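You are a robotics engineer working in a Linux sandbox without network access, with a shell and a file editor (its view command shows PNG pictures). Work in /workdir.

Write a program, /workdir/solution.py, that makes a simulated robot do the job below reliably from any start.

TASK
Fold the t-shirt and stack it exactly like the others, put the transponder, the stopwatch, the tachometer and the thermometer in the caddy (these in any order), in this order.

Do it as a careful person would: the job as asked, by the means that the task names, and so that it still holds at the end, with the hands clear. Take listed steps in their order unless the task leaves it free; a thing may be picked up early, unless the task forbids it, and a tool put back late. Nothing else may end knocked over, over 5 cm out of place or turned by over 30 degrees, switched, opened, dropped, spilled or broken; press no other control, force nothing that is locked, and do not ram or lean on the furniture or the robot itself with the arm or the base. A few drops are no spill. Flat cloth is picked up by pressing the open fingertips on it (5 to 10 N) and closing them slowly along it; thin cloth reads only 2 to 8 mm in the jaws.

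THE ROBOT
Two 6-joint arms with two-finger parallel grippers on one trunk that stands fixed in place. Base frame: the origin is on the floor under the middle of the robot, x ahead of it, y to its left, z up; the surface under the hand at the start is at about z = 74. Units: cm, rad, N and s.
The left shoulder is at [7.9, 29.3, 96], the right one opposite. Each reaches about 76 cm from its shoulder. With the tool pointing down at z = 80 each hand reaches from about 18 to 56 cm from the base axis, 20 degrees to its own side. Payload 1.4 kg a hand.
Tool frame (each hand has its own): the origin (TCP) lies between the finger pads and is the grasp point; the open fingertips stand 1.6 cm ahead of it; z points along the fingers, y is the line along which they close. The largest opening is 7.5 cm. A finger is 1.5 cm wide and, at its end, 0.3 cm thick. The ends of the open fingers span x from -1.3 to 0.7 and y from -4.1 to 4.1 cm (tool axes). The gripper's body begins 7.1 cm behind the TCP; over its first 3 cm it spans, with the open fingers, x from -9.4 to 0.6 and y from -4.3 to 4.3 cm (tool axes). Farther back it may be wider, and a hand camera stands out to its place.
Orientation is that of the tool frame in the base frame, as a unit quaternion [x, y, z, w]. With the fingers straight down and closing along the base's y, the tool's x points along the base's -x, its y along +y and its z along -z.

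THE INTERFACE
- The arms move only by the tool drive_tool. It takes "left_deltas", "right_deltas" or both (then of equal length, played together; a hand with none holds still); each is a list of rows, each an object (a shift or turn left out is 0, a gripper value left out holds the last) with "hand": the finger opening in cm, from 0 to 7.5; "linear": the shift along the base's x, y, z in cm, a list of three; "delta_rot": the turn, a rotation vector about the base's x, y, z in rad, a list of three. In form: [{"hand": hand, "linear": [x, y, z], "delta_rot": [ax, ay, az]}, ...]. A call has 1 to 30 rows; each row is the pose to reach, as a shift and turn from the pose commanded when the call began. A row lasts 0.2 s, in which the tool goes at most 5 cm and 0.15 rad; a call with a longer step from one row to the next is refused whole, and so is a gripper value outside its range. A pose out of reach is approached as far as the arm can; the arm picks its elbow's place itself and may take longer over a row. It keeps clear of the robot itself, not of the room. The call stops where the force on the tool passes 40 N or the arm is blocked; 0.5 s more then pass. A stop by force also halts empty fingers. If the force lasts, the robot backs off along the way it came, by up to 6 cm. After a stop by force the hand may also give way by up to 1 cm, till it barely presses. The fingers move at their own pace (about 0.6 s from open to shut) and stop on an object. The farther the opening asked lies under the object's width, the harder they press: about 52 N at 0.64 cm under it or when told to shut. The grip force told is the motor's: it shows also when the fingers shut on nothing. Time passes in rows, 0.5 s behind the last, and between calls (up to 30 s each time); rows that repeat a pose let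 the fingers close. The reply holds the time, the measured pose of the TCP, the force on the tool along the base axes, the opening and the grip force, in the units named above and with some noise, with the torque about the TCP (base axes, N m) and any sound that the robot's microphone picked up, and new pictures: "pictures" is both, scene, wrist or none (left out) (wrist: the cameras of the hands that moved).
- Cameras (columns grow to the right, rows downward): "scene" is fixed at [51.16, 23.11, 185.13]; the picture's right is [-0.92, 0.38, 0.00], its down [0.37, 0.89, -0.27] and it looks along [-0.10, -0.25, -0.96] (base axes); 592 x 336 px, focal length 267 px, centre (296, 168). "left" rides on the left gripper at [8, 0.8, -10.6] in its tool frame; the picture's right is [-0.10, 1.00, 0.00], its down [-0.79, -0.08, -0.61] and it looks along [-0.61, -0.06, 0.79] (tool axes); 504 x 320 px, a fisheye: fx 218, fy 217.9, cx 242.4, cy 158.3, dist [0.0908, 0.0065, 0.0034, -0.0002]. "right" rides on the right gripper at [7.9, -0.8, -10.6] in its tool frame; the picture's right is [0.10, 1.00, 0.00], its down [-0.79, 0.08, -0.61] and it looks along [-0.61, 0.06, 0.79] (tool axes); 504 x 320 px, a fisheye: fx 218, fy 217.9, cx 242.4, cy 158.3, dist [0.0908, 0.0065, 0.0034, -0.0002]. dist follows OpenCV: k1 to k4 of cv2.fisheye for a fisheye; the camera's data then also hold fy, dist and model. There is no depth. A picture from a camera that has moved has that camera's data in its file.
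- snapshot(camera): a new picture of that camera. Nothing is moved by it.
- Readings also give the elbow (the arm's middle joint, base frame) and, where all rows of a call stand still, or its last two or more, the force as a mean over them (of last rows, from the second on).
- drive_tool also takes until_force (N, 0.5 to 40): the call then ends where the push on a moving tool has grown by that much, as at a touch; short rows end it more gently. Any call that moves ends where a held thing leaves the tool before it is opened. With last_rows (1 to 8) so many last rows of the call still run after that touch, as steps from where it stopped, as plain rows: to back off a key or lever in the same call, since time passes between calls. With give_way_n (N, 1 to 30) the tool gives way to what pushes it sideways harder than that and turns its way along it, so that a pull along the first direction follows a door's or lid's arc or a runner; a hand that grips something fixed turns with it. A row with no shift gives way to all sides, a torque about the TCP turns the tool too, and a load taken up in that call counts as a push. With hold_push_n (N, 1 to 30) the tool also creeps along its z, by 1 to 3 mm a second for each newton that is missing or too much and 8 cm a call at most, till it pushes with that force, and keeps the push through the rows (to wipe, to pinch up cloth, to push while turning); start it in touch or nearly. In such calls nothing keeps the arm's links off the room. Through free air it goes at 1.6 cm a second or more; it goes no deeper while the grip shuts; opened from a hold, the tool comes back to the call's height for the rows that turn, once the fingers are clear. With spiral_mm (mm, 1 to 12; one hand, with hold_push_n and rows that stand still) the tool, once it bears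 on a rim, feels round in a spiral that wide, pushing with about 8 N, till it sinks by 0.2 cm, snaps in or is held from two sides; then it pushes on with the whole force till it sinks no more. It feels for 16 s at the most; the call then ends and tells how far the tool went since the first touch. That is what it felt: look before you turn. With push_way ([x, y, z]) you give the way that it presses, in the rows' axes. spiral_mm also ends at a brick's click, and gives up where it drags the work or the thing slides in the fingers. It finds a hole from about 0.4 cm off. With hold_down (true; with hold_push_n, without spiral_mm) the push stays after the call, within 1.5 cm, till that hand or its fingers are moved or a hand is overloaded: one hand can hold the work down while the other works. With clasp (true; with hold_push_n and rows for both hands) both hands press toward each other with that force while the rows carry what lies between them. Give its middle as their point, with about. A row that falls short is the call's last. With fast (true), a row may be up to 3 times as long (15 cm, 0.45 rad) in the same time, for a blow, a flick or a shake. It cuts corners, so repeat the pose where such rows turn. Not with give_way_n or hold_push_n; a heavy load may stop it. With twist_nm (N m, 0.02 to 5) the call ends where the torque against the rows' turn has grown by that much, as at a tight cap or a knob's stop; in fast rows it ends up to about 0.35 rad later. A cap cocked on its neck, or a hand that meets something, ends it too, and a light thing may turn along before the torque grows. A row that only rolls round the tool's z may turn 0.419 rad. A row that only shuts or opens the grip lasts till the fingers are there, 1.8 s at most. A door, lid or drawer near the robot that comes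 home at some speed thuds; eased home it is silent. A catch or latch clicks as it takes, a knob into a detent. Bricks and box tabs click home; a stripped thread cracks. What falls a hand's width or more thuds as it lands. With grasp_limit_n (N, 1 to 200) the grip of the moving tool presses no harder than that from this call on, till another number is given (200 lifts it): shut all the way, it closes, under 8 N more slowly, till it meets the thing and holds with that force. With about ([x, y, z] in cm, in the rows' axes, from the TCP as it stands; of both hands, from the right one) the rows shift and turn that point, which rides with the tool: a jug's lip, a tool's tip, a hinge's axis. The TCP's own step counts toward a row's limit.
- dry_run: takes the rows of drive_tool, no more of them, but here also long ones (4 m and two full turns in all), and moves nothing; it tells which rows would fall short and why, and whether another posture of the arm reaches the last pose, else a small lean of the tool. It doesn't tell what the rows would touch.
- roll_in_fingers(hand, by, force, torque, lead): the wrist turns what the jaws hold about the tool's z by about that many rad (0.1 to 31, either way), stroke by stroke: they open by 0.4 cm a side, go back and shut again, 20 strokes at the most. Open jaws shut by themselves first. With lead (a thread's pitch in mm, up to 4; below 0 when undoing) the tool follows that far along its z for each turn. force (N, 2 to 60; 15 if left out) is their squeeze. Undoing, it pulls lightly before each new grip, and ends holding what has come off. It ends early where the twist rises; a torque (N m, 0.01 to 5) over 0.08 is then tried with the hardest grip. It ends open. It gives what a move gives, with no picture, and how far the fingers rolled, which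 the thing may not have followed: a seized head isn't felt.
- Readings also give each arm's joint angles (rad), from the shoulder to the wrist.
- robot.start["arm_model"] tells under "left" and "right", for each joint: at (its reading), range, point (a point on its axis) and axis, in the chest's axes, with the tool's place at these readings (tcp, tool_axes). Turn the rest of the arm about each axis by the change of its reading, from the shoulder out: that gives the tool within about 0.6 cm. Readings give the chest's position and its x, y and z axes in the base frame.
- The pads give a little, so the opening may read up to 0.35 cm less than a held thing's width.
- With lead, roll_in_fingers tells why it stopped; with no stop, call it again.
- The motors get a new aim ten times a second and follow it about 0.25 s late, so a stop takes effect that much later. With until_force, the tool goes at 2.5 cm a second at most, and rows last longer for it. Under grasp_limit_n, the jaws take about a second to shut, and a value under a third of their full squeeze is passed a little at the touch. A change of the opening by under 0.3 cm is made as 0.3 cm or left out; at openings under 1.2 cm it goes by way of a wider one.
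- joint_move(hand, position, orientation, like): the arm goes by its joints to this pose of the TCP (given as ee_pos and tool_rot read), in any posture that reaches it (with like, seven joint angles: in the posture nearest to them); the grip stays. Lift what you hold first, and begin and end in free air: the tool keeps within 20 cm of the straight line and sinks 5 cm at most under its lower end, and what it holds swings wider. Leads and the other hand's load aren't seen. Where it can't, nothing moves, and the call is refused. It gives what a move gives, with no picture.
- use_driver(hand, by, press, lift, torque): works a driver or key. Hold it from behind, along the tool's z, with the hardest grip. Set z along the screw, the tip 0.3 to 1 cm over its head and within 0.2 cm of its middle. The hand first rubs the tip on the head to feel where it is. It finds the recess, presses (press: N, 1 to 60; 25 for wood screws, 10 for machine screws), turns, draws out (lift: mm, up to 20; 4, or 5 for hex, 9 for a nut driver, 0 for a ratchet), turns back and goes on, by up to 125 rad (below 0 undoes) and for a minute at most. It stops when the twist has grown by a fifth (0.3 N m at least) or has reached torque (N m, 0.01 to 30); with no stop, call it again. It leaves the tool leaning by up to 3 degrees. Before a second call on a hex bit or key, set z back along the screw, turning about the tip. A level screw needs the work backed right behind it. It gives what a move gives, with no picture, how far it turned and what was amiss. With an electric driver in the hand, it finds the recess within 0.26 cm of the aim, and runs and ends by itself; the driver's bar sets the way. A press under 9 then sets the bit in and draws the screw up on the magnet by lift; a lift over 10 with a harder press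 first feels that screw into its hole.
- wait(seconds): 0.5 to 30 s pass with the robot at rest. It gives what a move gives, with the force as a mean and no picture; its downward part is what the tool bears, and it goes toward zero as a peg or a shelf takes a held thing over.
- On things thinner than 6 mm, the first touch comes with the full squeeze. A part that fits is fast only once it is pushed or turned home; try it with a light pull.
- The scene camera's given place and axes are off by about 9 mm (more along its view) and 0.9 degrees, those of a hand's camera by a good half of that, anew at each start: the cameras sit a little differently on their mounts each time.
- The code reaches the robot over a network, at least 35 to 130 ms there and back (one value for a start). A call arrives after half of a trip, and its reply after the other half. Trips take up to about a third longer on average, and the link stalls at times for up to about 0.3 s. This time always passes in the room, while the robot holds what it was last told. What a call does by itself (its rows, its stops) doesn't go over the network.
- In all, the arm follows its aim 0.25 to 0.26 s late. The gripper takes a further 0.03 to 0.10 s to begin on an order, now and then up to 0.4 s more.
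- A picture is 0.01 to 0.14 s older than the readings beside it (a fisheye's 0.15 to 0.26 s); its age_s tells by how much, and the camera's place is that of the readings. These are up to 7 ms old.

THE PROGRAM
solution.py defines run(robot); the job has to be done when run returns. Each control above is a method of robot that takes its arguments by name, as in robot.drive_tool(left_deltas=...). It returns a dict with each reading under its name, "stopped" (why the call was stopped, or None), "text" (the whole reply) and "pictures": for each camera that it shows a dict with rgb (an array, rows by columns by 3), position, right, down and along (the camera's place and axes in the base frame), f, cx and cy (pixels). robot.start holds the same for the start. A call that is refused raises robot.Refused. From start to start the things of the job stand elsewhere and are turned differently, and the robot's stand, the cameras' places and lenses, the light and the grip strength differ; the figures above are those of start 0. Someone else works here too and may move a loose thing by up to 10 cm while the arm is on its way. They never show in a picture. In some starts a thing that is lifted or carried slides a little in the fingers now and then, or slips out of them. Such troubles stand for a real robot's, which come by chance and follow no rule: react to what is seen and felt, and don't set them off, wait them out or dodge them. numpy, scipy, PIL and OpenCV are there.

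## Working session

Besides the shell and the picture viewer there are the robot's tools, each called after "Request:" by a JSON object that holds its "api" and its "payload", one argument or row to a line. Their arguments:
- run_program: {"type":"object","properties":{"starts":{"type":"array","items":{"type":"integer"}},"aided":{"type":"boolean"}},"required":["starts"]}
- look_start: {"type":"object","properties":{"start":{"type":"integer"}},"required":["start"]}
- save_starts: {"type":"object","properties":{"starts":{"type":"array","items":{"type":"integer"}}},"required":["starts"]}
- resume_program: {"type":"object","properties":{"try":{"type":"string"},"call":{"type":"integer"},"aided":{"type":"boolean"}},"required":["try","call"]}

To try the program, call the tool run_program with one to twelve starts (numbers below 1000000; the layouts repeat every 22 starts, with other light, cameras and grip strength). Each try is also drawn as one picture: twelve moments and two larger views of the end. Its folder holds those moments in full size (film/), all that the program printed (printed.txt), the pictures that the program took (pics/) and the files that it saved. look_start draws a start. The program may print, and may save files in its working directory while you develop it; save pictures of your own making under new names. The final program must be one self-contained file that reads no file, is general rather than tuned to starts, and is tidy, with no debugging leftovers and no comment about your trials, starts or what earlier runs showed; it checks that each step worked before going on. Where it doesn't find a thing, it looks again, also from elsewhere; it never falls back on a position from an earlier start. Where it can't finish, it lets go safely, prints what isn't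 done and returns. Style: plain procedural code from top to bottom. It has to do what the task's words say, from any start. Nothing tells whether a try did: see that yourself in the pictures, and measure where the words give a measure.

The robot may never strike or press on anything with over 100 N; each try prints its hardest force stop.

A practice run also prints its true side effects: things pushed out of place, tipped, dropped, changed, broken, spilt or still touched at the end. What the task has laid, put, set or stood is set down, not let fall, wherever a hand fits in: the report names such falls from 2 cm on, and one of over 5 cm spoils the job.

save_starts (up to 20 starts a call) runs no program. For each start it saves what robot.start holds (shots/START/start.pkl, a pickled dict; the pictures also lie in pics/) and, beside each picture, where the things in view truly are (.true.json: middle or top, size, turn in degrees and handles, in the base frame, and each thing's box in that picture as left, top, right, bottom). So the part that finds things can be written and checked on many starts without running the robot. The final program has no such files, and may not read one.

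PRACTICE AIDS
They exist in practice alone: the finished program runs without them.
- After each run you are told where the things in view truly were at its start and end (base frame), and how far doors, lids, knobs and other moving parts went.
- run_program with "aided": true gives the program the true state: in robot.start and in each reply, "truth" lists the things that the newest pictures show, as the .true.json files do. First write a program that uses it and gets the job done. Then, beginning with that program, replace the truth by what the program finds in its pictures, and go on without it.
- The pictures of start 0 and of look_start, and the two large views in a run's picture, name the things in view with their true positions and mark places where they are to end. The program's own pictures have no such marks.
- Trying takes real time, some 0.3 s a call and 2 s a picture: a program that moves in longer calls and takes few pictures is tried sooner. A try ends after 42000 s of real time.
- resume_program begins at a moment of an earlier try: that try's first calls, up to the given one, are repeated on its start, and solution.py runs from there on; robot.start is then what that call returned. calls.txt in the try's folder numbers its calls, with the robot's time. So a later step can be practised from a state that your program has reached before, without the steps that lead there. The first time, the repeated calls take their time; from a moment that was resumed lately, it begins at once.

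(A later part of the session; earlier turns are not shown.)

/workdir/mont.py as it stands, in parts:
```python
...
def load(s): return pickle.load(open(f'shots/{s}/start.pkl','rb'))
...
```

View /workdir/v/m_a.png

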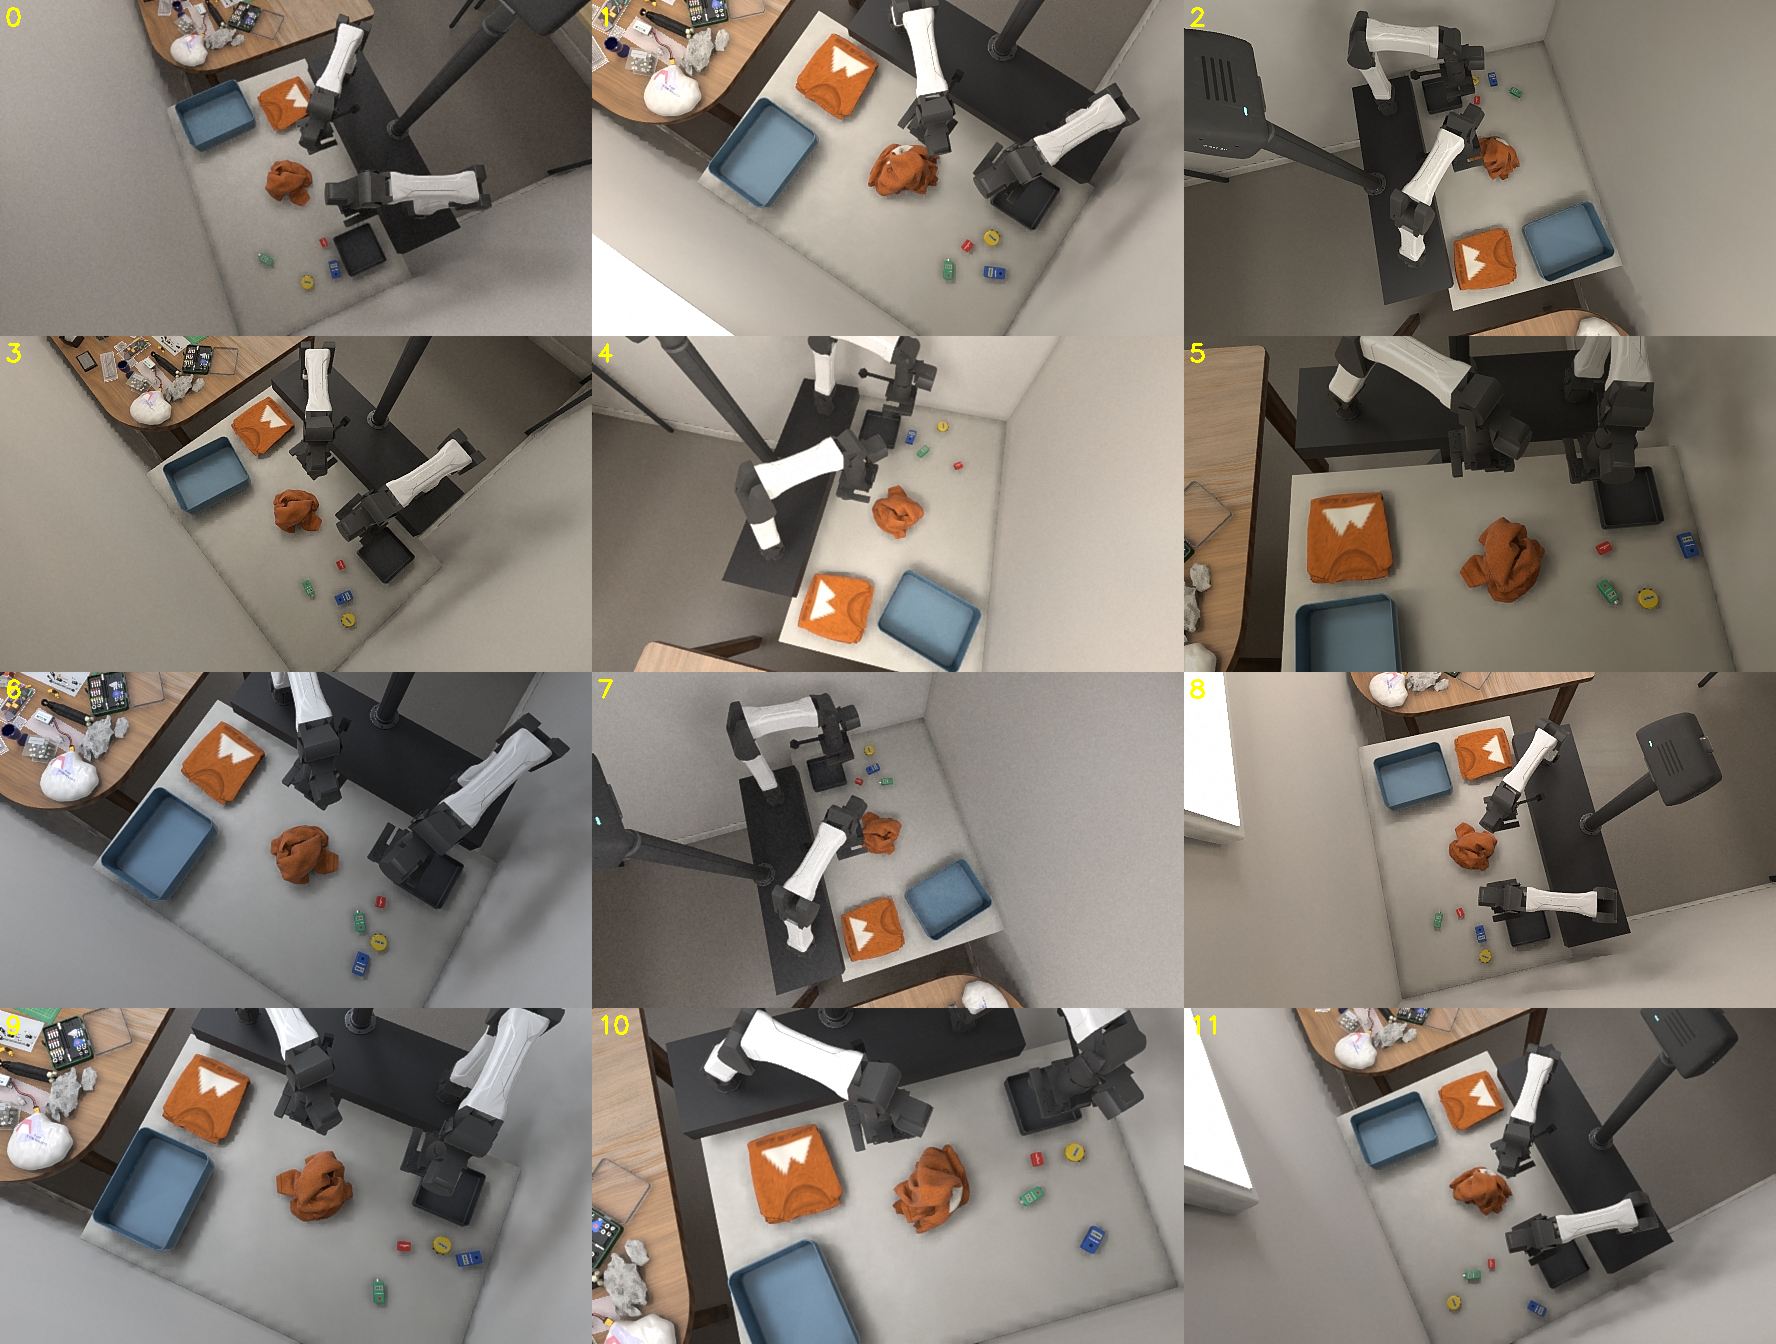

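View /workdir/v/m_b.png

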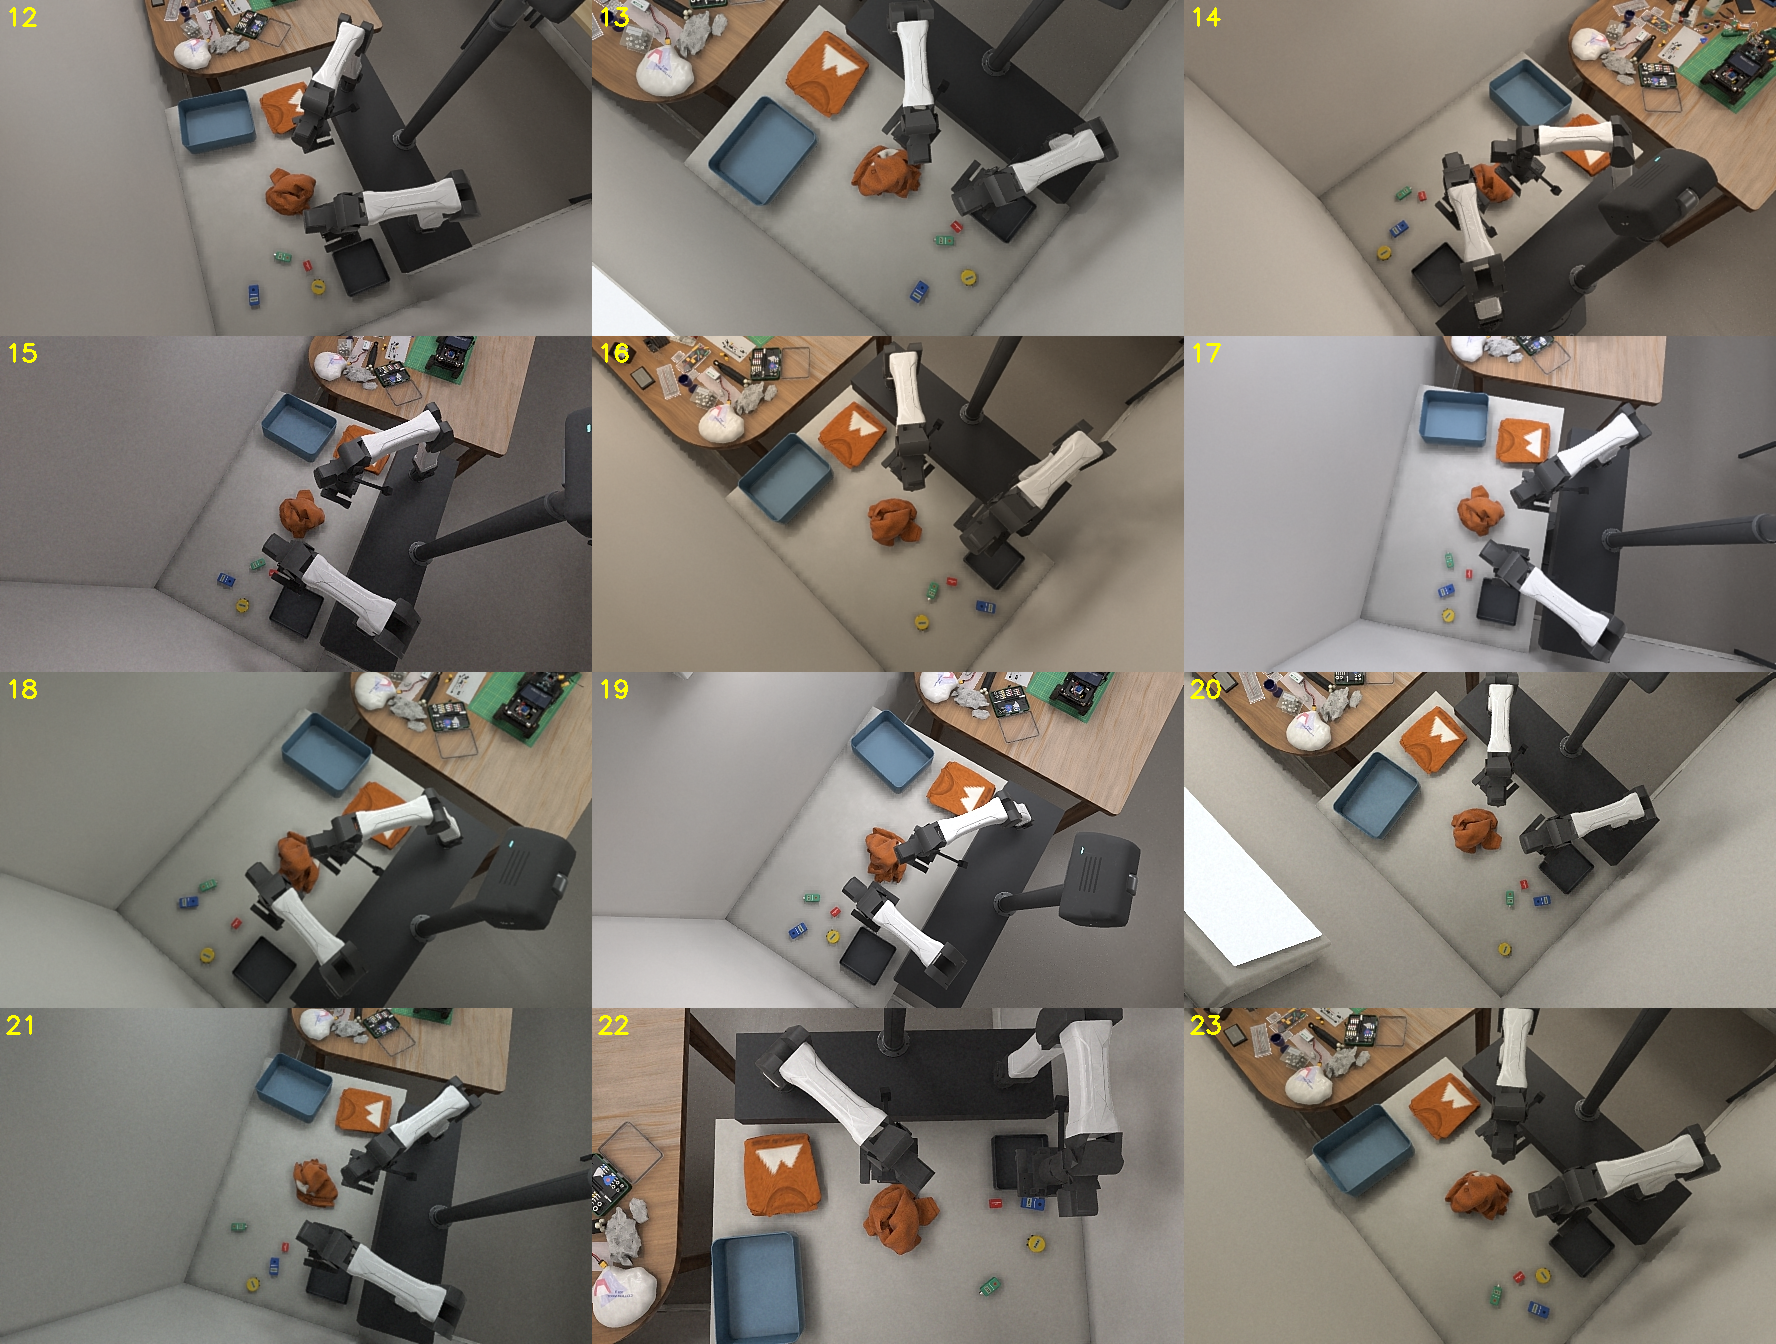

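```bash
cd /workdir; python3 -c "
import json,pickle
for s in range(24):
    t=json.load(open(f'shots/{s}/pics/000_scene.true.json'))['things']
    d=pickle.load(open(f'shots/{s}/start.pkl','rb'))
    c=d['pictures']['scene']
    print(s,'cam',c['position'],c['along'],c['f'],c['rgb'].shape,d['left_ee_pos'],d['right_ee_pos'],d['chest position'])
    for x in t:
        print('   ',x['name'],x.get('centre',x.get('top')),x.get('size'),x.get('yaw'),x.get('lies_open',''),x.get('foot_top_z',x.get('top_z')))
"
```

```text
0 cam [ 51.16  23.11 185.13] [-0.1031 -0.2485 -0.9631] 267.1 (336, 592, 3) [26.56, 20.18, 103.35] [26.83, -5.03, 98.92] [-0.0, 0.01, 95.99]
    orange club t-shirt [44.0, 0.3, 77.7] None None 0.16 85.9
    transponder [40.1, 29.0, 74.8] [3.4, 2.6, 1.7] -88.0  [74.0, 75.7]
    race caddy [28.2, 36.7, 74.4] [15.4, 15.4] -90.0  None
    stopwatch [51.9, 40.1, 74.8] [4.8, 5.2, 1.7] 148.0  [74.0, 75.7]
    tachometer [40.3, 39.9, 74.9] [3.4, 6.4, 1.9] 169.0  [74.0, 75.9]
    thermometer [63.9, 26.0, 74.9] [2.8, 6.4, 1.8] -144.0  [74.0, 75.8]
    caddy [28.2, 36.7, 75.7] [16.0, 16.0, 3.5] -90.0  [74.0, 77.5]
    folded club t-shirt [30.4, -32.9, 77.1] [21.5, 24.4, 2.1] -83.0  [76.1, 78.1]
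    folded club t-shirt [30.7, -33.3, 75.0] [21.5, 24.4, 2.1] -85.0  [73.8, 76.2]
1 cam [ 56.69   2.21 221.46] [-0.1001 -0.0673 -0.9927] 461.6 (336, 592, 3) [28.27, 18.11, 103.12] [26.96, -4.31, 98.98] [-0.01, -0.01, 95.99]
    orange club t-shirt [42.1, -4.5, 77.5] None None 0.17 86.8
    transponder [51.3, 25.2, 74.8] [3.4, 2.6, 1.7] -5.0  [74.0, 75.7]
    race caddy [28.2, 31.7, 74.4] [15.4, 15.4] -90.0  None
    stopwatch [44.9, 30.3, 74.8] [4.8, 5.2, 1.7] 82.0  [74.0, 75.7]
    tachometer [53.6, 36.7, 74.9] [3.4, 6.4, 1.9] -153.0  [74.0, 75.9]
    thermometer [60.6, 24.1, 74.9] [2.8, 6.4, 1.8] 121.0  [74.0, 75.8]
    caddy [28.2, 31.7, 75.7] [16.0, 16.0, 3.5] -90.0  [74.0, 77.5]
    folded club t-shirt [28.9, -39.5, 77.1] [21.5, 24.4, 2.1] -89.0  [76.1, 78.1]
    folded club t-shirt [28.7, -40.3, 75.0] [21.5, 24.4, 2.1] -92.0  [73.8, 76.2]
2 cam [ 31.44 -26.64 185.9 ] [ 0.053   0.2205 -0.9739] 265.6 (336, 592, 3) [30.83, 24.57, 98.95] [27.31, -1.05, 98.97] [-0.02, 0.01, 96.0]
    orange club t-shirt [43.9, 2.5, 77.5] None None 0.17 86.7
    transponder [43.2, 30.4, 74.8] [3.4, 2.6, 1.7] -109.0  [74.0, 75.7]
    race caddy [28.2, 36.7, 74.4] [15.4, 15.4] -90.0  None
    stopwatch [44.0, 40.7, 74.8] [4.8, 5.2, 1.7] -36.0  [74.0, 75.7]
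    tachometer [52.8, 39.0, 74.9] [3.4, 6.4, 1.9] -1.0  [74.0, 75.9]
    thermometer [61.3, 30.1, 74.9] [2.8, 6.4, 1.8] 45.0  [74.0, 75.8]
    caddy [28.2, 36.7, 75.7] [16.0, 16.0, 3.5] -90.0  [74.0, 77.5]
    folded club t-shirt [29.7, -37.7, 77.1] [21.5, 24.4, 2.1] -92.0  [76.1, 78.1]
    folded club t-shirt [29.4, -38.7, 75.0] [21.5, 24.4, 2.1] -94.0  [73.8, 76.2]
3 cam [ 60.04  25.81 186.34] [-0.1681 -0.2024 -0.9648] 278.1 (336, 592, 3) [30.44, 25.2, 98.98] [27.57, 2.01, 98.9] [-0.0, 0.02, 96.0]
    orange club t-shirt [44.0, 5.3, 77.7] None None 0.16 85.9
    transponder [44.0, 33.5, 74.8] [3.4, 2.6, 1.7] -105.0  [74.0, 75.7]
    race caddy [28.2, 41.7, 74.4] [15.4, 15.4] -90.0  None
    stopwatch [55.4, 50.1, 74.8] [4.8, 5.2, 1.7] -87.0  [74.0, 75.7]
    tachometer [51.2, 43.2, 74.9] [3.4, 6.4, 1.9] 72.0  [74.0, 75.9]
    thermometer [59.4, 32.2, 74.9] [2.8, 6.4, 1.8] -13.0  [74.0, 75.8]
    caddy [28.2, 41.7, 75.7] [16.0, 16.0, 3.5] -90.0  [74.0, 77.5]
    folded club t-shirt [30.1, -32.8, 77.1] [21.5, 24.4, 2.1] -89.0  [76.1, 78.1]
    folded club t-shirt [29.9, -33.6, 75.0] [21.5, 24.4, 2.1] -91.0  [73.8, 76.2]
4 cam [ 47.74 -39.07 182.17] [-0.0665  0.324  -0.9437] 286.8 (336, 592, 3) [32.65, 26.08, 98.95] [26.58, -6.5, 99.01] [-0.01, -0.01, 96.01]
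    orange club t-shirt [44.0, -4.7, 77.7] None None 0.16 85.9
    transponder [64.3, 21.9, 74.8] [3.4, 2.6, 1.7] -147.0  [74.0, 75.7]
    race caddy [28.2, 31.7, 74.4] [15.4, 15.4] -90.0  None
    stopwatch [55.1, 39.6, 74.8] [4.8, 5.2, 1.7] -80.0  [74.0, 75.7]
    tachometer [42.2, 31.2, 74.9] [3.4, 6.4, 1.9] -6.0  [74.0, 75.9]
    thermometer [48.8, 25.7, 74.9] [2.8, 6.4, 1.8] -32.0  [74.0, 75.8]
    caddy [28.2, 31.7, 75.7] [16.0, 16.0, 3.5] -90.0  [74.0, 77.5]
    folded club t-shirt [30.1, -42.8, 77.1] [21.5, 24.4, 2.1] -89.0  [76.1, 78.1]
    folded club t-shirt [29.9, -43.6, 75.0] [21.5, 24.4, 2.1] -91.0  [73.8, 76.2]
5 cam [ 71.15  -2.59 184.99] [-0.3397  0.0312 -0.94  ] 441.1 (336, 592, 3) [30.01, 25.5, 98.93] [27.1, 1.02, 99.0] [0.03, -0.0, 96.0]
    orange club t-shirt [47.0, 7.7, 77.7] None None 0.17 85.9
    transponder [46.2, 33.2, 74.8] [3.4, 2.6, 1.7] -71.0  [74.0, 75.7]
    race caddy [33.2, 41.7, 74.4] [15.4, 15.4] -90.0  None
    stopwatch [59.9, 41.8, 74.8] [4.8, 5.2, 1.7] 97.0  [74.0, 75.7]
    tachometer [47.4, 55.3, 74.9] [3.4, 6.4, 1.9] 98.0  [74.0, 75.9]
    thermometer [57.7, 32.3, 74.9] [2.8, 6.4, 1.8] -62.0  [74.0, 75.8]
    caddy [33.2, 41.7, 75.7] [16.0, 16.0, 3.5] -90.0  [74.0, 77.5]
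    folded club t-shirt [37.8, -32.0, 77.1] [21.5, 24.4, 2.1] -87.0  [76.1, 78.1]
    folded club t-shirt [37.7, -32.6, 75.0] [21.5, 24.4, 2.1] -90.0  [73.8, 76.2]
6 cam [ 59.39   8.96 185.13] [-0.1727 -0.11   -0.9788] 351.7 (336, 592, 3) [32.26, 22.5, 99.1] [26.95, -4.32, 98.94] [0.0, -0.0, 95.99]
    orange club t-shirt [44.0, 0.3, 77.7] None None 0.16 85.9
    transponder [43.4, 28.9, 74.8] [3.4, 2.6, 1.7] 20.0  [74.0, 75.7]
    race caddy [28.2, 36.7, 74.4] [15.4, 15.4] -90.0  None
    stopwatch [53.9, 34.3, 74.8] [4.8, 5.2, 1.7] 107.0  [74.0, 75.7]
    tachometer [62.2, 32.8, 74.9] [3.4, 6.4, 1.9] -78.0  [74.0, 75.9]
    thermometer [51.7, 26.2, 74.9] [2.8, 6.4, 1.8] 130.0  [74.0, 75.8]
    caddy [28.2, 36.7, 75.7] [16.0, 16.0, 3.5] -90.0  [74.0, 77.5]
    folded club t-shirt [32.0, -37.2, 77.1] [21.5, 24.4, 2.1] -94.0  [76.1, 78.1]
    folded club t-shirt [31.7, -38.4, 75.0] [21.5, 24.4, 2.1] -96.0  [73.8, 76.2]
7 cam [ 38.22 -22.97 186.45] [ 0.0656  0.2222 -0.9728] 255.8 (336, 592, 3) [31.75, 33.33, 98.95] [27.25, 0.15, 98.93] [-0.01, -0.0, 96.0]
    orange club t-shirt [44.0, 5.3, 77.7] None None 0.16 85.9
    transponder [41.6, 33.4, 74.8] [3.4, 2.6, 1.7] -40.0  [74.0, 75.7]
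    race caddy [28.2, 41.7, 74.4] [15.4, 15.4] -90.0  None
    stopwatch [50.6, 48.0, 74.8] [4.8, 5.2, 1.7] 93.0  [74.0, 75.7]
    tachometer [49.7, 37.9, 74.9] [3.4, 6.4, 1.9] -80.0  [74.0, 75.9]
    thermometer [53.9, 29.7, 74.9] [2.8, 6.4, 1.8] 82.0  [74.0, 75.8]
    caddy [28.2, 41.7, 75.7] [16.0, 16.0, 3.5] -90.0  [74.0, 77.5]
    folded club t-shirt [30.0, -32.2, 77.1] [21.5, 24.4, 2.1] -88.0  [76.1, 78.1]
    folded club t-shirt [29.7, -33.0, 75.0] [21.5, 24.4, 2.1] -91.0  [73.8, 76.2]
8 cam [ 46.44  19.35 221.36] [-0.0413 -0.1822 -0.9824] 352.8 (336, 592, 3) [32.78, 21.81, 98.87] [26.17, -7.92, 98.97] [0.01, 0.0, 95.98]
    orange club t-shirt [42.0, -2.3, 77.7] None None 0.17 85.9
    transponder [53.3, 21.9, 74.8] [3.4, 2.6, 1.7] 101.0  [74.0, 75.7]
    race caddy [28.2, 31.7, 74.4] [15.4, 15.4] -90.0  None
    stopwatch [47.3, 41.0, 74.8] [4.8, 5.2, 1.7] -34.0  [74.0, 75.7]
    tachometer [47.1, 32.0, 74.9] [3.4, 6.4, 1.9] 1.0  [74.0, 75.9]
    thermometer [62.6, 22.6, 74.9] [2.8, 6.4, 1.8] 158.0  [74.0, 75.8]
    caddy [28.2, 31.7, 75.7] [16.0, 16.0, 3.5] -90.0  [74.0, 77.5]
    folded club t-shirt [29.0, -42.2, 77.1] [21.5, 24.4, 2.1] -88.0  [76.1, 78.1]
    folded club t-shirt [28.8, -43.0, 75.0] [21.5, 24.4, 2.1] -91.0  [73.8, 76.2]
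9 cam [ 62.7   11.45 187.83] [-0.1863 -0.0838 -0.9789] 406.9 (336, 592, 3) [27.19, 28.67, 98.95] [27.29, -0.87, 98.92] [-0.01, -0.01, 95.99]
    orange club t-shirt [42.0, 7.7, 77.7] None None 0.17 85.9
    transponder [47.8, 36.0, 74.8] [3.4, 2.6, 1.7] -71.0  [74.0, 75.7]
    race caddy [28.2, 41.7, 74.4] [15.4, 15.4] -90.0  None
    stopwatch [43.4, 45.5, 74.8] [4.8, 5.2, 1.7] -99.0  [74.0, 75.7]
    tachometer [43.8, 53.5, 74.9] [3.4, 6.4, 1.9] -145.0  [74.0, 75.9]
    thermometer [61.8, 34.0, 74.9] [2.8, 6.4, 1.8] 114.0  [74.0, 75.8]
    caddy [28.2, 41.7, 75.7] [16.0, 16.0, 3.5] -90.0  [74.0, 77.5]
    folded club t-shirt [31.1, -33.0, 77.1] [21.5, 24.4, 2.1] -91.0  [76.1, 78.1]
    folded club t-shirt [30.8, -33.9, 75.0] [21.5, 24.4, 2.1] -93.0  [73.8, 76.2]
10 cam [ 58.21  -2.01 189.33] [-0.1776  0.0495 -0.9829] 451.1 (336, 592, 3) [30.53, 39.4, 101.04] [27.12, 2.81, 98.81] [0.02, 0.02, 96.01]
    orange club t-shirt [43.9, 12.5, 77.5] None None 0.17 86.7
    transponder [43.1, 40.7, 74.8] [3.4, 2.6, 1.7] -5.0  [74.0, 75.7]
    race caddy [28.2, 46.7, 74.4] [15.4, 15.4] -90.0  None
    stopwatch [44.0, 50.7, 74.8] [4.8, 5.2, 1.7] -44.0  [74.0, 75.7]
    tachometer [66.4, 47.5, 74.9] [3.4, 6.4, 1.9] 44.0  [74.0, 75.9]
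    thermometer [52.1, 35.9, 74.9] [2.8, 6.4, 1.8] -164.0  [74.0, 75.8]
    caddy [28.2, 46.7, 75.7] [16.0, 16.0, 3.5] -90.0  [74.0, 77.5]
    folded club t-shirt [30.6, -21.0, 77.1] [21.5, 24.4, 2.1] -87.0  [76.1, 78.1]
    folded club t-shirt [30.6, -21.6, 75.0] [21.5, 24.4, 2.1] -89.0  [73.8, 76.2]
11 cam [ 55.76  25.26 219.81] [-0.1108 -0.2284 -0.9672] 378.7 (336, 592, 3) [32.8, 21.93, 98.94] [26.95, -4.29, 98.94] [-0.0, 0.01, 96.0]
    orange club t-shirt [42.1, -4.5, 77.5] None None 0.17 86.8
    transponder [51.3, 21.9, 74.8] [3.4, 2.6, 1.7] 65.0  [74.0, 75.7]
    race caddy [28.2, 31.7, 74.4] [15.4, 15.4] -90.0  None
    stopwatch [69.4, 28.3, 74.8] [4.8, 5.2, 1.7] 88.0  [74.0, 75.7]
    tachometer [43.7, 43.1, 74.9] [3.4, 6.4, 1.9] 36.0  [74.0, 75.9]
    thermometer [59.5, 22.5, 74.9] [2.8, 6.4, 1.8] -110.0  [74.0, 75.8]
    caddy [28.2, 31.7, 75.7] [16.0, 16.0, 3.5] -90.0  [74.0, 77.5]
    folded club t-shirt [29.7, -39.5, 77.1] [21.5, 24.4, 2.1] -91.0  [76.1, 78.1]
    folded club t-shirt [29.5, -40.5, 75.0] [21.5, 24.4, 2.1] -94.0  [73.8, 76.2]
12 cam [ 52.01  31.18 182.66] [-0.1231 -0.333  -0.9348] 283.4 (336, 592, 3) [32.21, 22.85, 98.95] [26.74, -5.78, 99.01] [0.01, 0.0, 95.99]
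    orange club t-shirt [42.0, 2.7, 77.7] None None 0.17 85.9
    transponder [45.9, 30.0, 74.8] [3.4, 2.6, 1.7] -88.0  [74.0, 75.7]
    race caddy [28.2, 36.7, 74.4] [15.4, 15.4] -90.0  None
    stopwatch [44.7, 37.9, 74.8] [4.8, 5.2, 1.7] 149.0  [74.0, 75.7]
    tachometer [66.9, 32.7, 74.9] [3.4, 6.4, 1.9] -13.0  [74.0, 75.9]
    thermometer [53.4, 23.9, 74.9] [2.8, 6.4, 1.8] -122.0  [74.0, 75.8]
    caddy [28.2, 36.7, 75.7] [16.0, 16.0, 3.5] -90.0  [74.0, 77.5]
    folded club t-shirt [30.1, -34.0, 77.1] [21.5, 24.4, 2.1] -85.0  [76.1, 78.1]
    folded club t-shirt [30.3, -34.5, 75.0] [21.5, 24.4, 2.1] -88.0  [73.8, 76.2]
13 cam [ 50.52  -0.74 222.27] [-0.0619 -0.0503 -0.9968] 454.9 (336, 592, 3) [28.32, 17.69, 101.84] [26.71, -5.83, 98.98] [0.01, 0.0, 96.0]
    orange club t-shirt [42.1, -4.5, 77.5] None None 0.17 86.8
    transponder [41.9, 23.9, 74.8] [3.4, 2.6, 1.7] -97.0  [74.0, 75.7]
    race caddy [28.2, 31.7, 74.4] [15.4, 15.4] -90.0  None
    stopwatch [52.1, 37.2, 74.8] [4.8, 5.2, 1.7] -30.0  [74.0, 75.7]
    tachometer [65.7, 27.5, 74.9] [3.4, 6.4, 1.9] -84.0  [74.0, 75.9]
    thermometer [48.0, 23.3, 74.9] [2.8, 6.4, 1.8] -143.0  [74.0, 75.8]
    caddy [28.2, 31.7, 75.7] [16.0, 16.0, 3.5] -90.0  [74.0, 77.5]
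    folded club t-shirt [30.0, -40.2, 77.1] [21.5, 24.4, 2.1] -87.0  [76.1, 78.1]
    folded club t-shirt [30.0, -40.8, 75.0] [21.5, 24.4, 2.1] -89.0  [73.8, 76.2]
14 cam [ -0.24  37.26 213.83] [ 0.3139 -0.2775 -0.908 ] 394.5 (336, 592, 3) [28.97, 16.58, 102.64] [26.87, -4.83, 98.95] [0.0, -0.0, 96.01]
    orange club t-shirt [42.0, -2.3, 77.7] None None 0.17 85.9
    transponder [56.2, 19.4, 74.8] [3.4, 2.6, 1.7] -24.0  [74.0, 75.7]
    race caddy [28.2, 31.7, 74.4] [15.4, 15.4] -90.0  None
    stopwatch [47.8, 42.8, 74.8] [4.8, 5.2, 1.7] 82.0  [74.0, 75.7]
    tachometer [51.5, 33.6, 74.9] [3.4, 6.4, 1.9] -3.0  [74.0, 75.9]
    thermometer [61.8, 23.6, 74.9] [2.8, 6.4, 1.8] 178.0  [74.0, 75.8]
    caddy [28.2, 31.7, 75.7] [16.0, 16.0, 3.5] -90.0  [74.0, 77.5]
    folded club t-shirt [30.1, -42.8, 77.1] [21.5, 24.4, 2.1] -89.0  [76.1, 78.1]
15 cam [ 28.92  32.68 183.91] [ 0.1472 -0.3048 -0.941 ] 265.2 (336, 592, 3) [29.45, 25.99, 98.93] [26.99, -3.76, 98.97] [0.01, 0.0, 96.02]
    orange club t-shirt [42.0, 2.7, 77.7] None None 0.17 85.9
    transponder [42.2, 29.0, 74.8] [3.4, 2.6, 1.7] -161.0  [74.0, 75.7]
    race caddy [28.2, 36.7, 74.4] [15.4, 15.4] -90.0  None
    stopwatch [47.4, 44.8, 74.8] [4.8, 5.2, 1.7] -168.0  [74.0, 75.7]
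    tachometer [57.9, 39.3, 74.9] [3.4, 6.4, 1.9] -87.0  [74.0, 75.9]
    thermometer [49.7, 28.8, 74.9] [2.8, 6.4, 1.8] -40.0  [74.0, 75.8]
    caddy [28.2, 36.7, 75.7] [16.0, 16.0, 3.5] -90.0  [74.0, 77.5]
    folded club t-shirt [30.1, -37.8, 77.1] [21.5, 24.4, 2.1] -89.0  [76.1, 78.1]
    folded club t-shirt [29.9, -38.6, 75.0] [21.5, 24.4, 2.1] -91.0  [73.8, 76.2]
16 cam [ 57.7  18.7 186.4] [-0.1559 -0.1497 -0.9764] 300.3 (336, 592, 3) [28.3, 27.64, 103.33] [27.38, 1.44, 98.92] [-0.01, 0.01, 96.0]
    orange club t-shirt [44.0, 5.3, 77.7] None None 0.16 85.9
    transponder [44.6, 36.3, 74.8] [3.4, 2.6, 1.7] -58.0  [74.0, 75.7]
    race caddy [28.2, 41.7, 74.4] [15.4, 15.4] -90.0  None
    stopwatch [62.5, 38.0, 74.8] [4.8, 5.2, 1.7] -42.0  [74.0, 75.7]
    tachometer [42.8, 50.6, 74.9] [3.4, 6.4, 1.9] 33.0  [74.0, 75.9]
    thermometer [52.1, 33.4, 74.9] [2.8, 6.4, 1.8] -68.0  [74.0, 75.8]
    caddy [28.2, 41.7, 75.7] [16.0, 16.0, 3.5] -90.0  [74.0, 77.5]
    folded club t-shirt [29.4, -30.2, 77.1] [21.5, 24.4, 2.1] -87.0  [76.1, 78.1]
    folded club t-shirt [29.5, -30.8, 75.0] [21.5, 24.4, 2.1] -89.0  [73.8, 76.2]
17 cam [ 43.69  13.54 187.74] [ 0.0337 -0.1748 -0.984 ] 259.3 (336, 592, 3) [29.46, 15.6, 99.02] [26.06, -8.34, 98.96] [-0.01, -0.0, 96.0]
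    orange club t-shirt [47.0, -2.3, 77.7] None None 0.17 85.9
    transponder [47.2, 23.6, 74.8] [3.4, 2.6, 1.7] -81.0  [74.0, 75.7]
    race caddy [33.2, 31.7, 74.4] [15.4, 15.4] -90.0  None
    stopwatch [52.3, 41.1, 74.8] [4.8, 5.2, 1.7] -121.0  [74.0, 75.7]
    tachometer [55.1, 31.9, 74.9] [3.4, 6.4, 1.9] -57.0  [74.0, 75.9]
    thermometer [56.5, 19.5, 74.9] [2.8, 6.4, 1.8] -156.0  [74.0, 75.8]
    caddy [33.2, 31.7, 75.7] [16.0, 16.0, 3.5] -90.0  [74.0, 77.5]
    folded club t-shirt [34.7, -37.3, 77.1] [21.5, 24.4, 2.1] -85.0  [76.1, 78.1]
    folded club t-shirt [34.9, -37.7, 75.0] [21.5, 24.4, 2.1] -87.0  [73.8, 76.2]
18 cam [ 19.24  36.47 219.92] [ 0.1891 -0.2448 -0.951 ] 412.1 (336, 592, 3) [30.79, 24.61, 98.96] [27.24, 1.26, 98.9] [0.01, -0.01, 96.0]
    orange club t-shirt [42.1, 5.5, 77.5] None None 0.17 86.8
    transponder [45.7, 36.2, 74.8] [3.4, 2.6, 1.7] 90.0  [74.0, 75.7]
    race caddy [28.2, 41.7, 74.4] [15.4, 15.4] -90.0  None
    stopwatch [46.4, 50.7, 74.8] [4.8, 5.2, 1.7] 16.0  [74.0, 75.7]
    tachometer [63.7, 41.1, 74.9] [3.4, 6.4, 1.9] -45.0  [74.0, 75.9]
    thermometer [62.3, 32.1, 74.9] [2.8, 6.4, 1.8] 152.0  [74.0, 75.8]
    caddy [28.2, 41.7, 75.7] [16.0, 16.0, 3.5] -90.0  [74.0, 77.5]
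    folded club t-shirt [29.9, -27.5, 77.1] [21.5, 24.4, 2.1] -87.0  [76.1, 78.1]
    folded club t-shirt [29.9, -28.1, 75.0] [21.5, 24.4, 2.1] -89.0  [73.8, 76.2]
19 cam [ 29.1   28.26 224.64] [ 0.1029 -0.1655 -0.9808] 377.6 (336, 592, 3) [29.8, 25.85, 98.93] [27.18, 1.7, 98.95] [-0.0, -0.0, 96.02]
    orange club t-shirt [42.1, 5.5, 77.5] None None 0.17 86.8
    transponder [47.6, 34.7, 74.8] [3.4, 2.6, 1.7] 74.0  [74.0, 75.7]
    race caddy [28.2, 41.7, 74.4] [15.4, 15.4] -90.0  None
    stopwatch [43.3, 43.0, 74.8] [4.8, 5.2, 1.7] -100.0  [74.0, 75.7]
    tachometer [55.9, 48.2, 74.9] [3.4, 6.4, 1.9] 155.0  [74.0, 75.9]
    thermometer [58.5, 35.2, 74.9] [2.8, 6.4, 1.8] -58.0  [74.0, 75.8]
    caddy [28.2, 41.7, 75.7] [16.0, 16.0, 3.5] -90.0  [74.0, 77.5]
    folded club t-shirt [30.1, -32.8, 77.1] [21.5, 24.4, 2.1] -89.0  [76.1, 78.1]
    folded club t-shirt [29.9, -33.6, 75.0] [21.5, 24.4, 2.1] -91.0  [73.8, 76.2]
20 cam [ 55.82  11.72 226.08] [-0.082  -0.0843 -0.9931] 376.6 (336, 592, 3) [28.67, 16.51, 102.79] [26.22, -7.79, 98.98] [0.01, -0.01, 96.0]
    orange club t-shirt [44.0, -4.7, 77.7] None None 0.16 85.9
    transponder [44.9, 24.9, 74.8] [3.4, 2.6, 1.7] -119.0  [74.0, 75.7]
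    race caddy [28.2, 31.7, 74.4] [15.4, 15.4] -90.0  None
    stopwatch [68.3, 37.4, 74.8] [4.8, 5.2, 1.7] 25.0  [74.0, 75.7]
    tachometer [44.5, 34.4, 74.9] [3.4, 6.4, 1.9] 54.0  [74.0, 75.9]
    thermometer [53.0, 24.9, 74.9] [2.8, 6.4, 1.8] -45.0  [74.0, 75.8]
    caddy [28.2, 31.7, 75.7] [16.0, 16.0, 3.5] -90.0  [74.0, 77.5]
    folded club t-shirt [29.3, -42.6, 77.1] [21.5, 24.4, 2.1] -90.0  [76.1, 78.1]
    folded club t-shirt [29.1, -43.5, 75.0] [21.5, 24.4, 2.1] -93.0  [73.8, 76.2]
21 cam [ 41.83  25.08 186.81] [ 0.0755 -0.2672 -0.9607] 267.1 (336, 592, 3) [31.73, 23.06, 99.03] [26.8, -3.85, 98.93] [-0.01, 0.0, 96.02]
    orange club t-shirt [43.9, -2.5, 77.5] None None 0.17 86.7
    transponder [48.0, 25.8, 74.8] [3.4, 2.6, 1.7] -82.0  [74.0, 75.7]
    race caddy [28.2, 31.7, 74.4] [15.4, 15.4] -90.0  None
    stopwatch [56.1, 42.5, 74.8] [4.8, 5.2, 1.7] 132.0  [74.0, 75.7]
    tachometer [50.1, 33.9, 74.9] [3.4, 6.4, 1.9] 12.0  [74.0, 75.9]
    thermometer [68.3, 23.1, 74.9] [2.8, 6.4, 1.8] 106.0  [74.0, 75.8]
    caddy [28.2, 31.7, 75.7] [16.0, 16.0, 3.5] -90.0  [74.0, 77.5]
    folded club t-shirt [30.7, -40.3, 77.1] [21.5, 24.4, 2.1] -86.0  [76.1, 78.1]
22 cam [ 43.72  -3.5  189.23] [-0.108   0.0025 -0.9941] 392.0 (336, 592, 3) [30.9, 30.54, 103.07] [27.09, -2.37, 98.94] [-0.0, 0.02, 96.02]
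    orange club t-shirt [44.0, 0.3, 77.7] None None 0.16 85.9
    transponder [40.1, 29.0, 74.8] [3.4, 2.6, 1.7] -88.0  [74.0, 75.7]
    race caddy [28.2, 36.7, 74.4] [15.4, 15.4] -90.0  None
    stopwatch [51.9, 40.1, 74.8] [4.8, 5.2, 1.7] 148.0  [74.0, 75.7]
    tachometer [40.3, 39.9, 74.9] [3.4, 6.4, 1.9] 169.0  [74.0, 75.9]
    thermometer [63.9, 26.0, 74.9] [2.8, 6.4, 1.8] -144.0  [74.0, 75.8]
    caddy [28.2, 36.7, 75.7] [16.0, 16.0, 3.5] -90.0  [74.0, 77.5]
    folded club t-shirt [30.4, -32.9, 77.1] [21.5, 24.4, 2.1] -83.0  [76.1, 78.1]
    folded club t-shirt [30.7, -33.3, 75.0] [21.5, 24.4, 2.1] -85.0  [73.8, 76.2]
23 cam [ 59.86  14.47 183.03] [-0.1945 -0.2167 -0.9567] 307.4 (336, 592, 3) [28.97, 16.85, 98.96] [26.52, -6.56, 98.98] [-0.01, -0.01, 96.0]
    orange club t-shirt [42.1, -4.5, 77.5] None None 0.17 86.8
    transponder [51.3, 25.2, 74.8] [3.4, 2.6, 1.7] -5.0  [74.0, 75.7]
    race caddy [28.2, 31.7, 74.4] [15.4, 15.4] -90.0  None
    stopwatch [44.9, 30.3, 74.8] [4.8, 5.2, 1.7] 82.0  [74.0, 75.7]
    tachometer [53.6, 36.7, 74.9] [3.4, 6.4, 1.9] -153.0  [74.0, 75.9]
    thermometer [60.6, 24.1, 74.9] [2.8, 6.4, 1.8] 121.0  [74.0, 75.8]
    caddy [28.2, 31.7, 75.7] [16.0, 16.0, 3.5] -90.0  [74.0, 77.5]
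    folded club t-shirt [28.9, -39.5, 77.1] [21.5, 24.4, 2.1] -89.0  [76.1, 78.1]
    folded club t-shirt [28.7, -40.3, 75.0] [21.5, 24.4, 2.1] -92.0  [73.8, 76.2]
```

```bash
cd /workdir; python3 -c "
import pickle,cv2,numpy as np
def load(s): return pickle.load(open(f'shots/{s}/start.pkl','rb'))
a=load(10)['pictures']['scene']['rgb'][100:260,140:400,::-1]
b=load(5)['pictures']['scene']['rgb'][130:290,110:370,::-1]
cv2.imwrite('v/z.png',cv2.resize(np.vstack([a,b]),None,fx=4,fy=4,interpolation=cv2.INTER_CUBIC))
ims=[]
for s in range(1,7):
    p=load(s)['pictures']; ims.append(np.vstack([p['left']['rgb'],p['right']['rgb']])[:,:,::-1])
cv2.imwrite('v/w.png',np.vstack([np.hstack(ims[:3]),np.hstack(ims[3:])]))
import json
for s in range(22):
    t=json.load(open(f'shots/{s}/pics/000_scene.true.json'))['things'][0]
    c=np.array(t['centre']); c[2]=74
    print(s,t['top_z'],(np.array(t['own_corners'])-c).round(1).tolist(),(np.array(t['neck'])-c).round(1))
"; python3 -c "
import pkgutil; print(sorted(m.name for m in pkgutil.iter_modules() if 'site-packages' in str(m.module_finder)))"
```

```text
0 85.9 [[1.2, -6.8, 0.2], [-1.8, -2.4, 0.2], [-1.0, 11.0, 0.1], [6.3, -1.4, 0.5]] [0.7 3.4 5.8]
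1 86.8 [[8.1, -0.5, 0.2], [0.5, -2.3, 0.1], [-1.7, 9.8, 0.1], [6.1, -7.3, 0.3]] [-9.1  5.3  0.1]
2 86.7 [[-8.1, 0.4, 0.2], [-0.5, 2.3, 0.1], [1.7, -9.8, 0.1], [-6.1, 7.3, 0.3]] [ 9.1 -5.3  0.1]
3 85.9 [[1.2, -6.8, 0.2], [-1.8, -2.4, 0.2], [-1.0, 11.0, 0.1], [6.3, -1.4, 0.5]] [0.7 3.4 5.8]
4 85.9 [[1.2, -6.8, 0.2], [-1.8, -2.4, 0.2], [-1.0, 11.0, 0.1], [6.3, -1.4, 0.5]] [0.7 3.4 5.8]
5 85.9 [[-1.2, 6.8, 0.2], [1.8, 2.3, 0.2], [1.0, -11.0, 0.1], [-6.3, 1.4, 0.5]] [-0.7 -3.4  5.8]
6 85.9 [[1.2, -6.8, 0.2], [-1.8, -2.4, 0.2], [-1.0, 11.0, 0.1], [6.3, -1.4, 0.5]] [0.7 3.4 5.8]
7 85.9 [[1.2, -6.8, 0.2], [-1.8, -2.3, 0.2], [-1.0, 11.0, 0.1], [6.3, -1.4, 0.5]] [0.7 3.4 5.8]
8 85.9 [[-1.2, 6.8, 0.2], [1.8, 2.3, 0.2], [1.0, -11.0, 0.1], [-6.3, 1.4, 0.5]] [-0.7 -3.4  5.8]
9 85.9 [[-1.2, 6.8, 0.2], [1.8, 2.3, 0.2], [1.0, -11.0, 0.1], [-6.3, 1.4, 0.5]] [-0.7 -3.4  5.8]
10 86.7 [[-8.1, 0.4, 0.2], [-0.5, 2.3, 0.1], [1.7, -9.8, 0.1], [-6.1, 7.3, 0.3]] [ 9.1 -5.3  0.1]
11 86.8 [[8.1, -0.5, 0.2], [0.5, -2.3, 0.1], [-1.7, 9.8, 0.1], [6.1, -7.3, 0.3]] [-9.1  5.3  0.1]
12 85.9 [[-1.2, 6.8, 0.2], [1.8, 2.3, 0.2], [1.0, -11.0, 0.1], [-6.3, 1.4, 0.5]] [-0.7 -3.4  5.8]
13 86.8 [[8.1, -0.5, 0.2], [0.5, -2.3, 0.1], [-1.7, 9.8, 0.1], [6.1, -7.3, 0.3]] [-9.1  5.3  0.1]
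14 85.9 [[-1.2, 6.8, 0.2], [1.8, 2.3, 0.2], [1.0, -11.0, 0.1], [-6.3, 1.4, 0.5]] [-0.7 -3.4  5.8]
15 85.9 [[-1.2, 6.8, 0.2], [1.8, 2.3, 0.2], [1.0, -11.0, 0.1], [-6.3, 1.4, 0.5]] [-0.7 -3.4  5.8]
16 85.9 [[1.2, -6.8, 0.2], [-1.8, -2.4, 0.2], [-1.0, 11.0, 0.1], [6.3, -1.4, 0.5]] [0.7 3.4 5.8]
17 85.9 [[-1.2, 6.8, 0.2], [1.8, 2.3, 0.2], [1.0, -11.0, 0.1], [-6.3, 1.4, 0.5]] [-0.7 -3.4  5.8]
18 86.8 [[8.1, -0.5, 0.2], [0.5, -2.3, 0.1], [-1.7, 9.8, 0.1], [6.1, -7.3, 0.3]] [-9.1  5.3  0.1]
19 86.8 [[8.1, -0.5, 0.2], [0.5, -2.3, 0.1], [-1.7, 9.8, 0.1], [6.1, -7.3, 0.3]] [-9.1  5.3  0.1]
20 85.9 [[1.2, -6.8, 0.2], [-1.8, -2.3, 0.2], [-1.0, 11.0, 0.1], [6.3, -1.4, 0.5]] [0.7 3.4 5.8]
21 86.7 [[-8.1, 0.4, 0.2], [-0.5, 2.3, 0.1], [1.7, -9.8, 0.1], [-6.1, 7.3, 0.3]] [ 9.1 -5.3  0.1]
['OpenGL', 'PIL', 'absl', 'etils', 'fsspec', 'glfw', 'importlib_resources', 'mujoco', 'numpy', 'scipy', 'typing_extensions', 'zipp']
```

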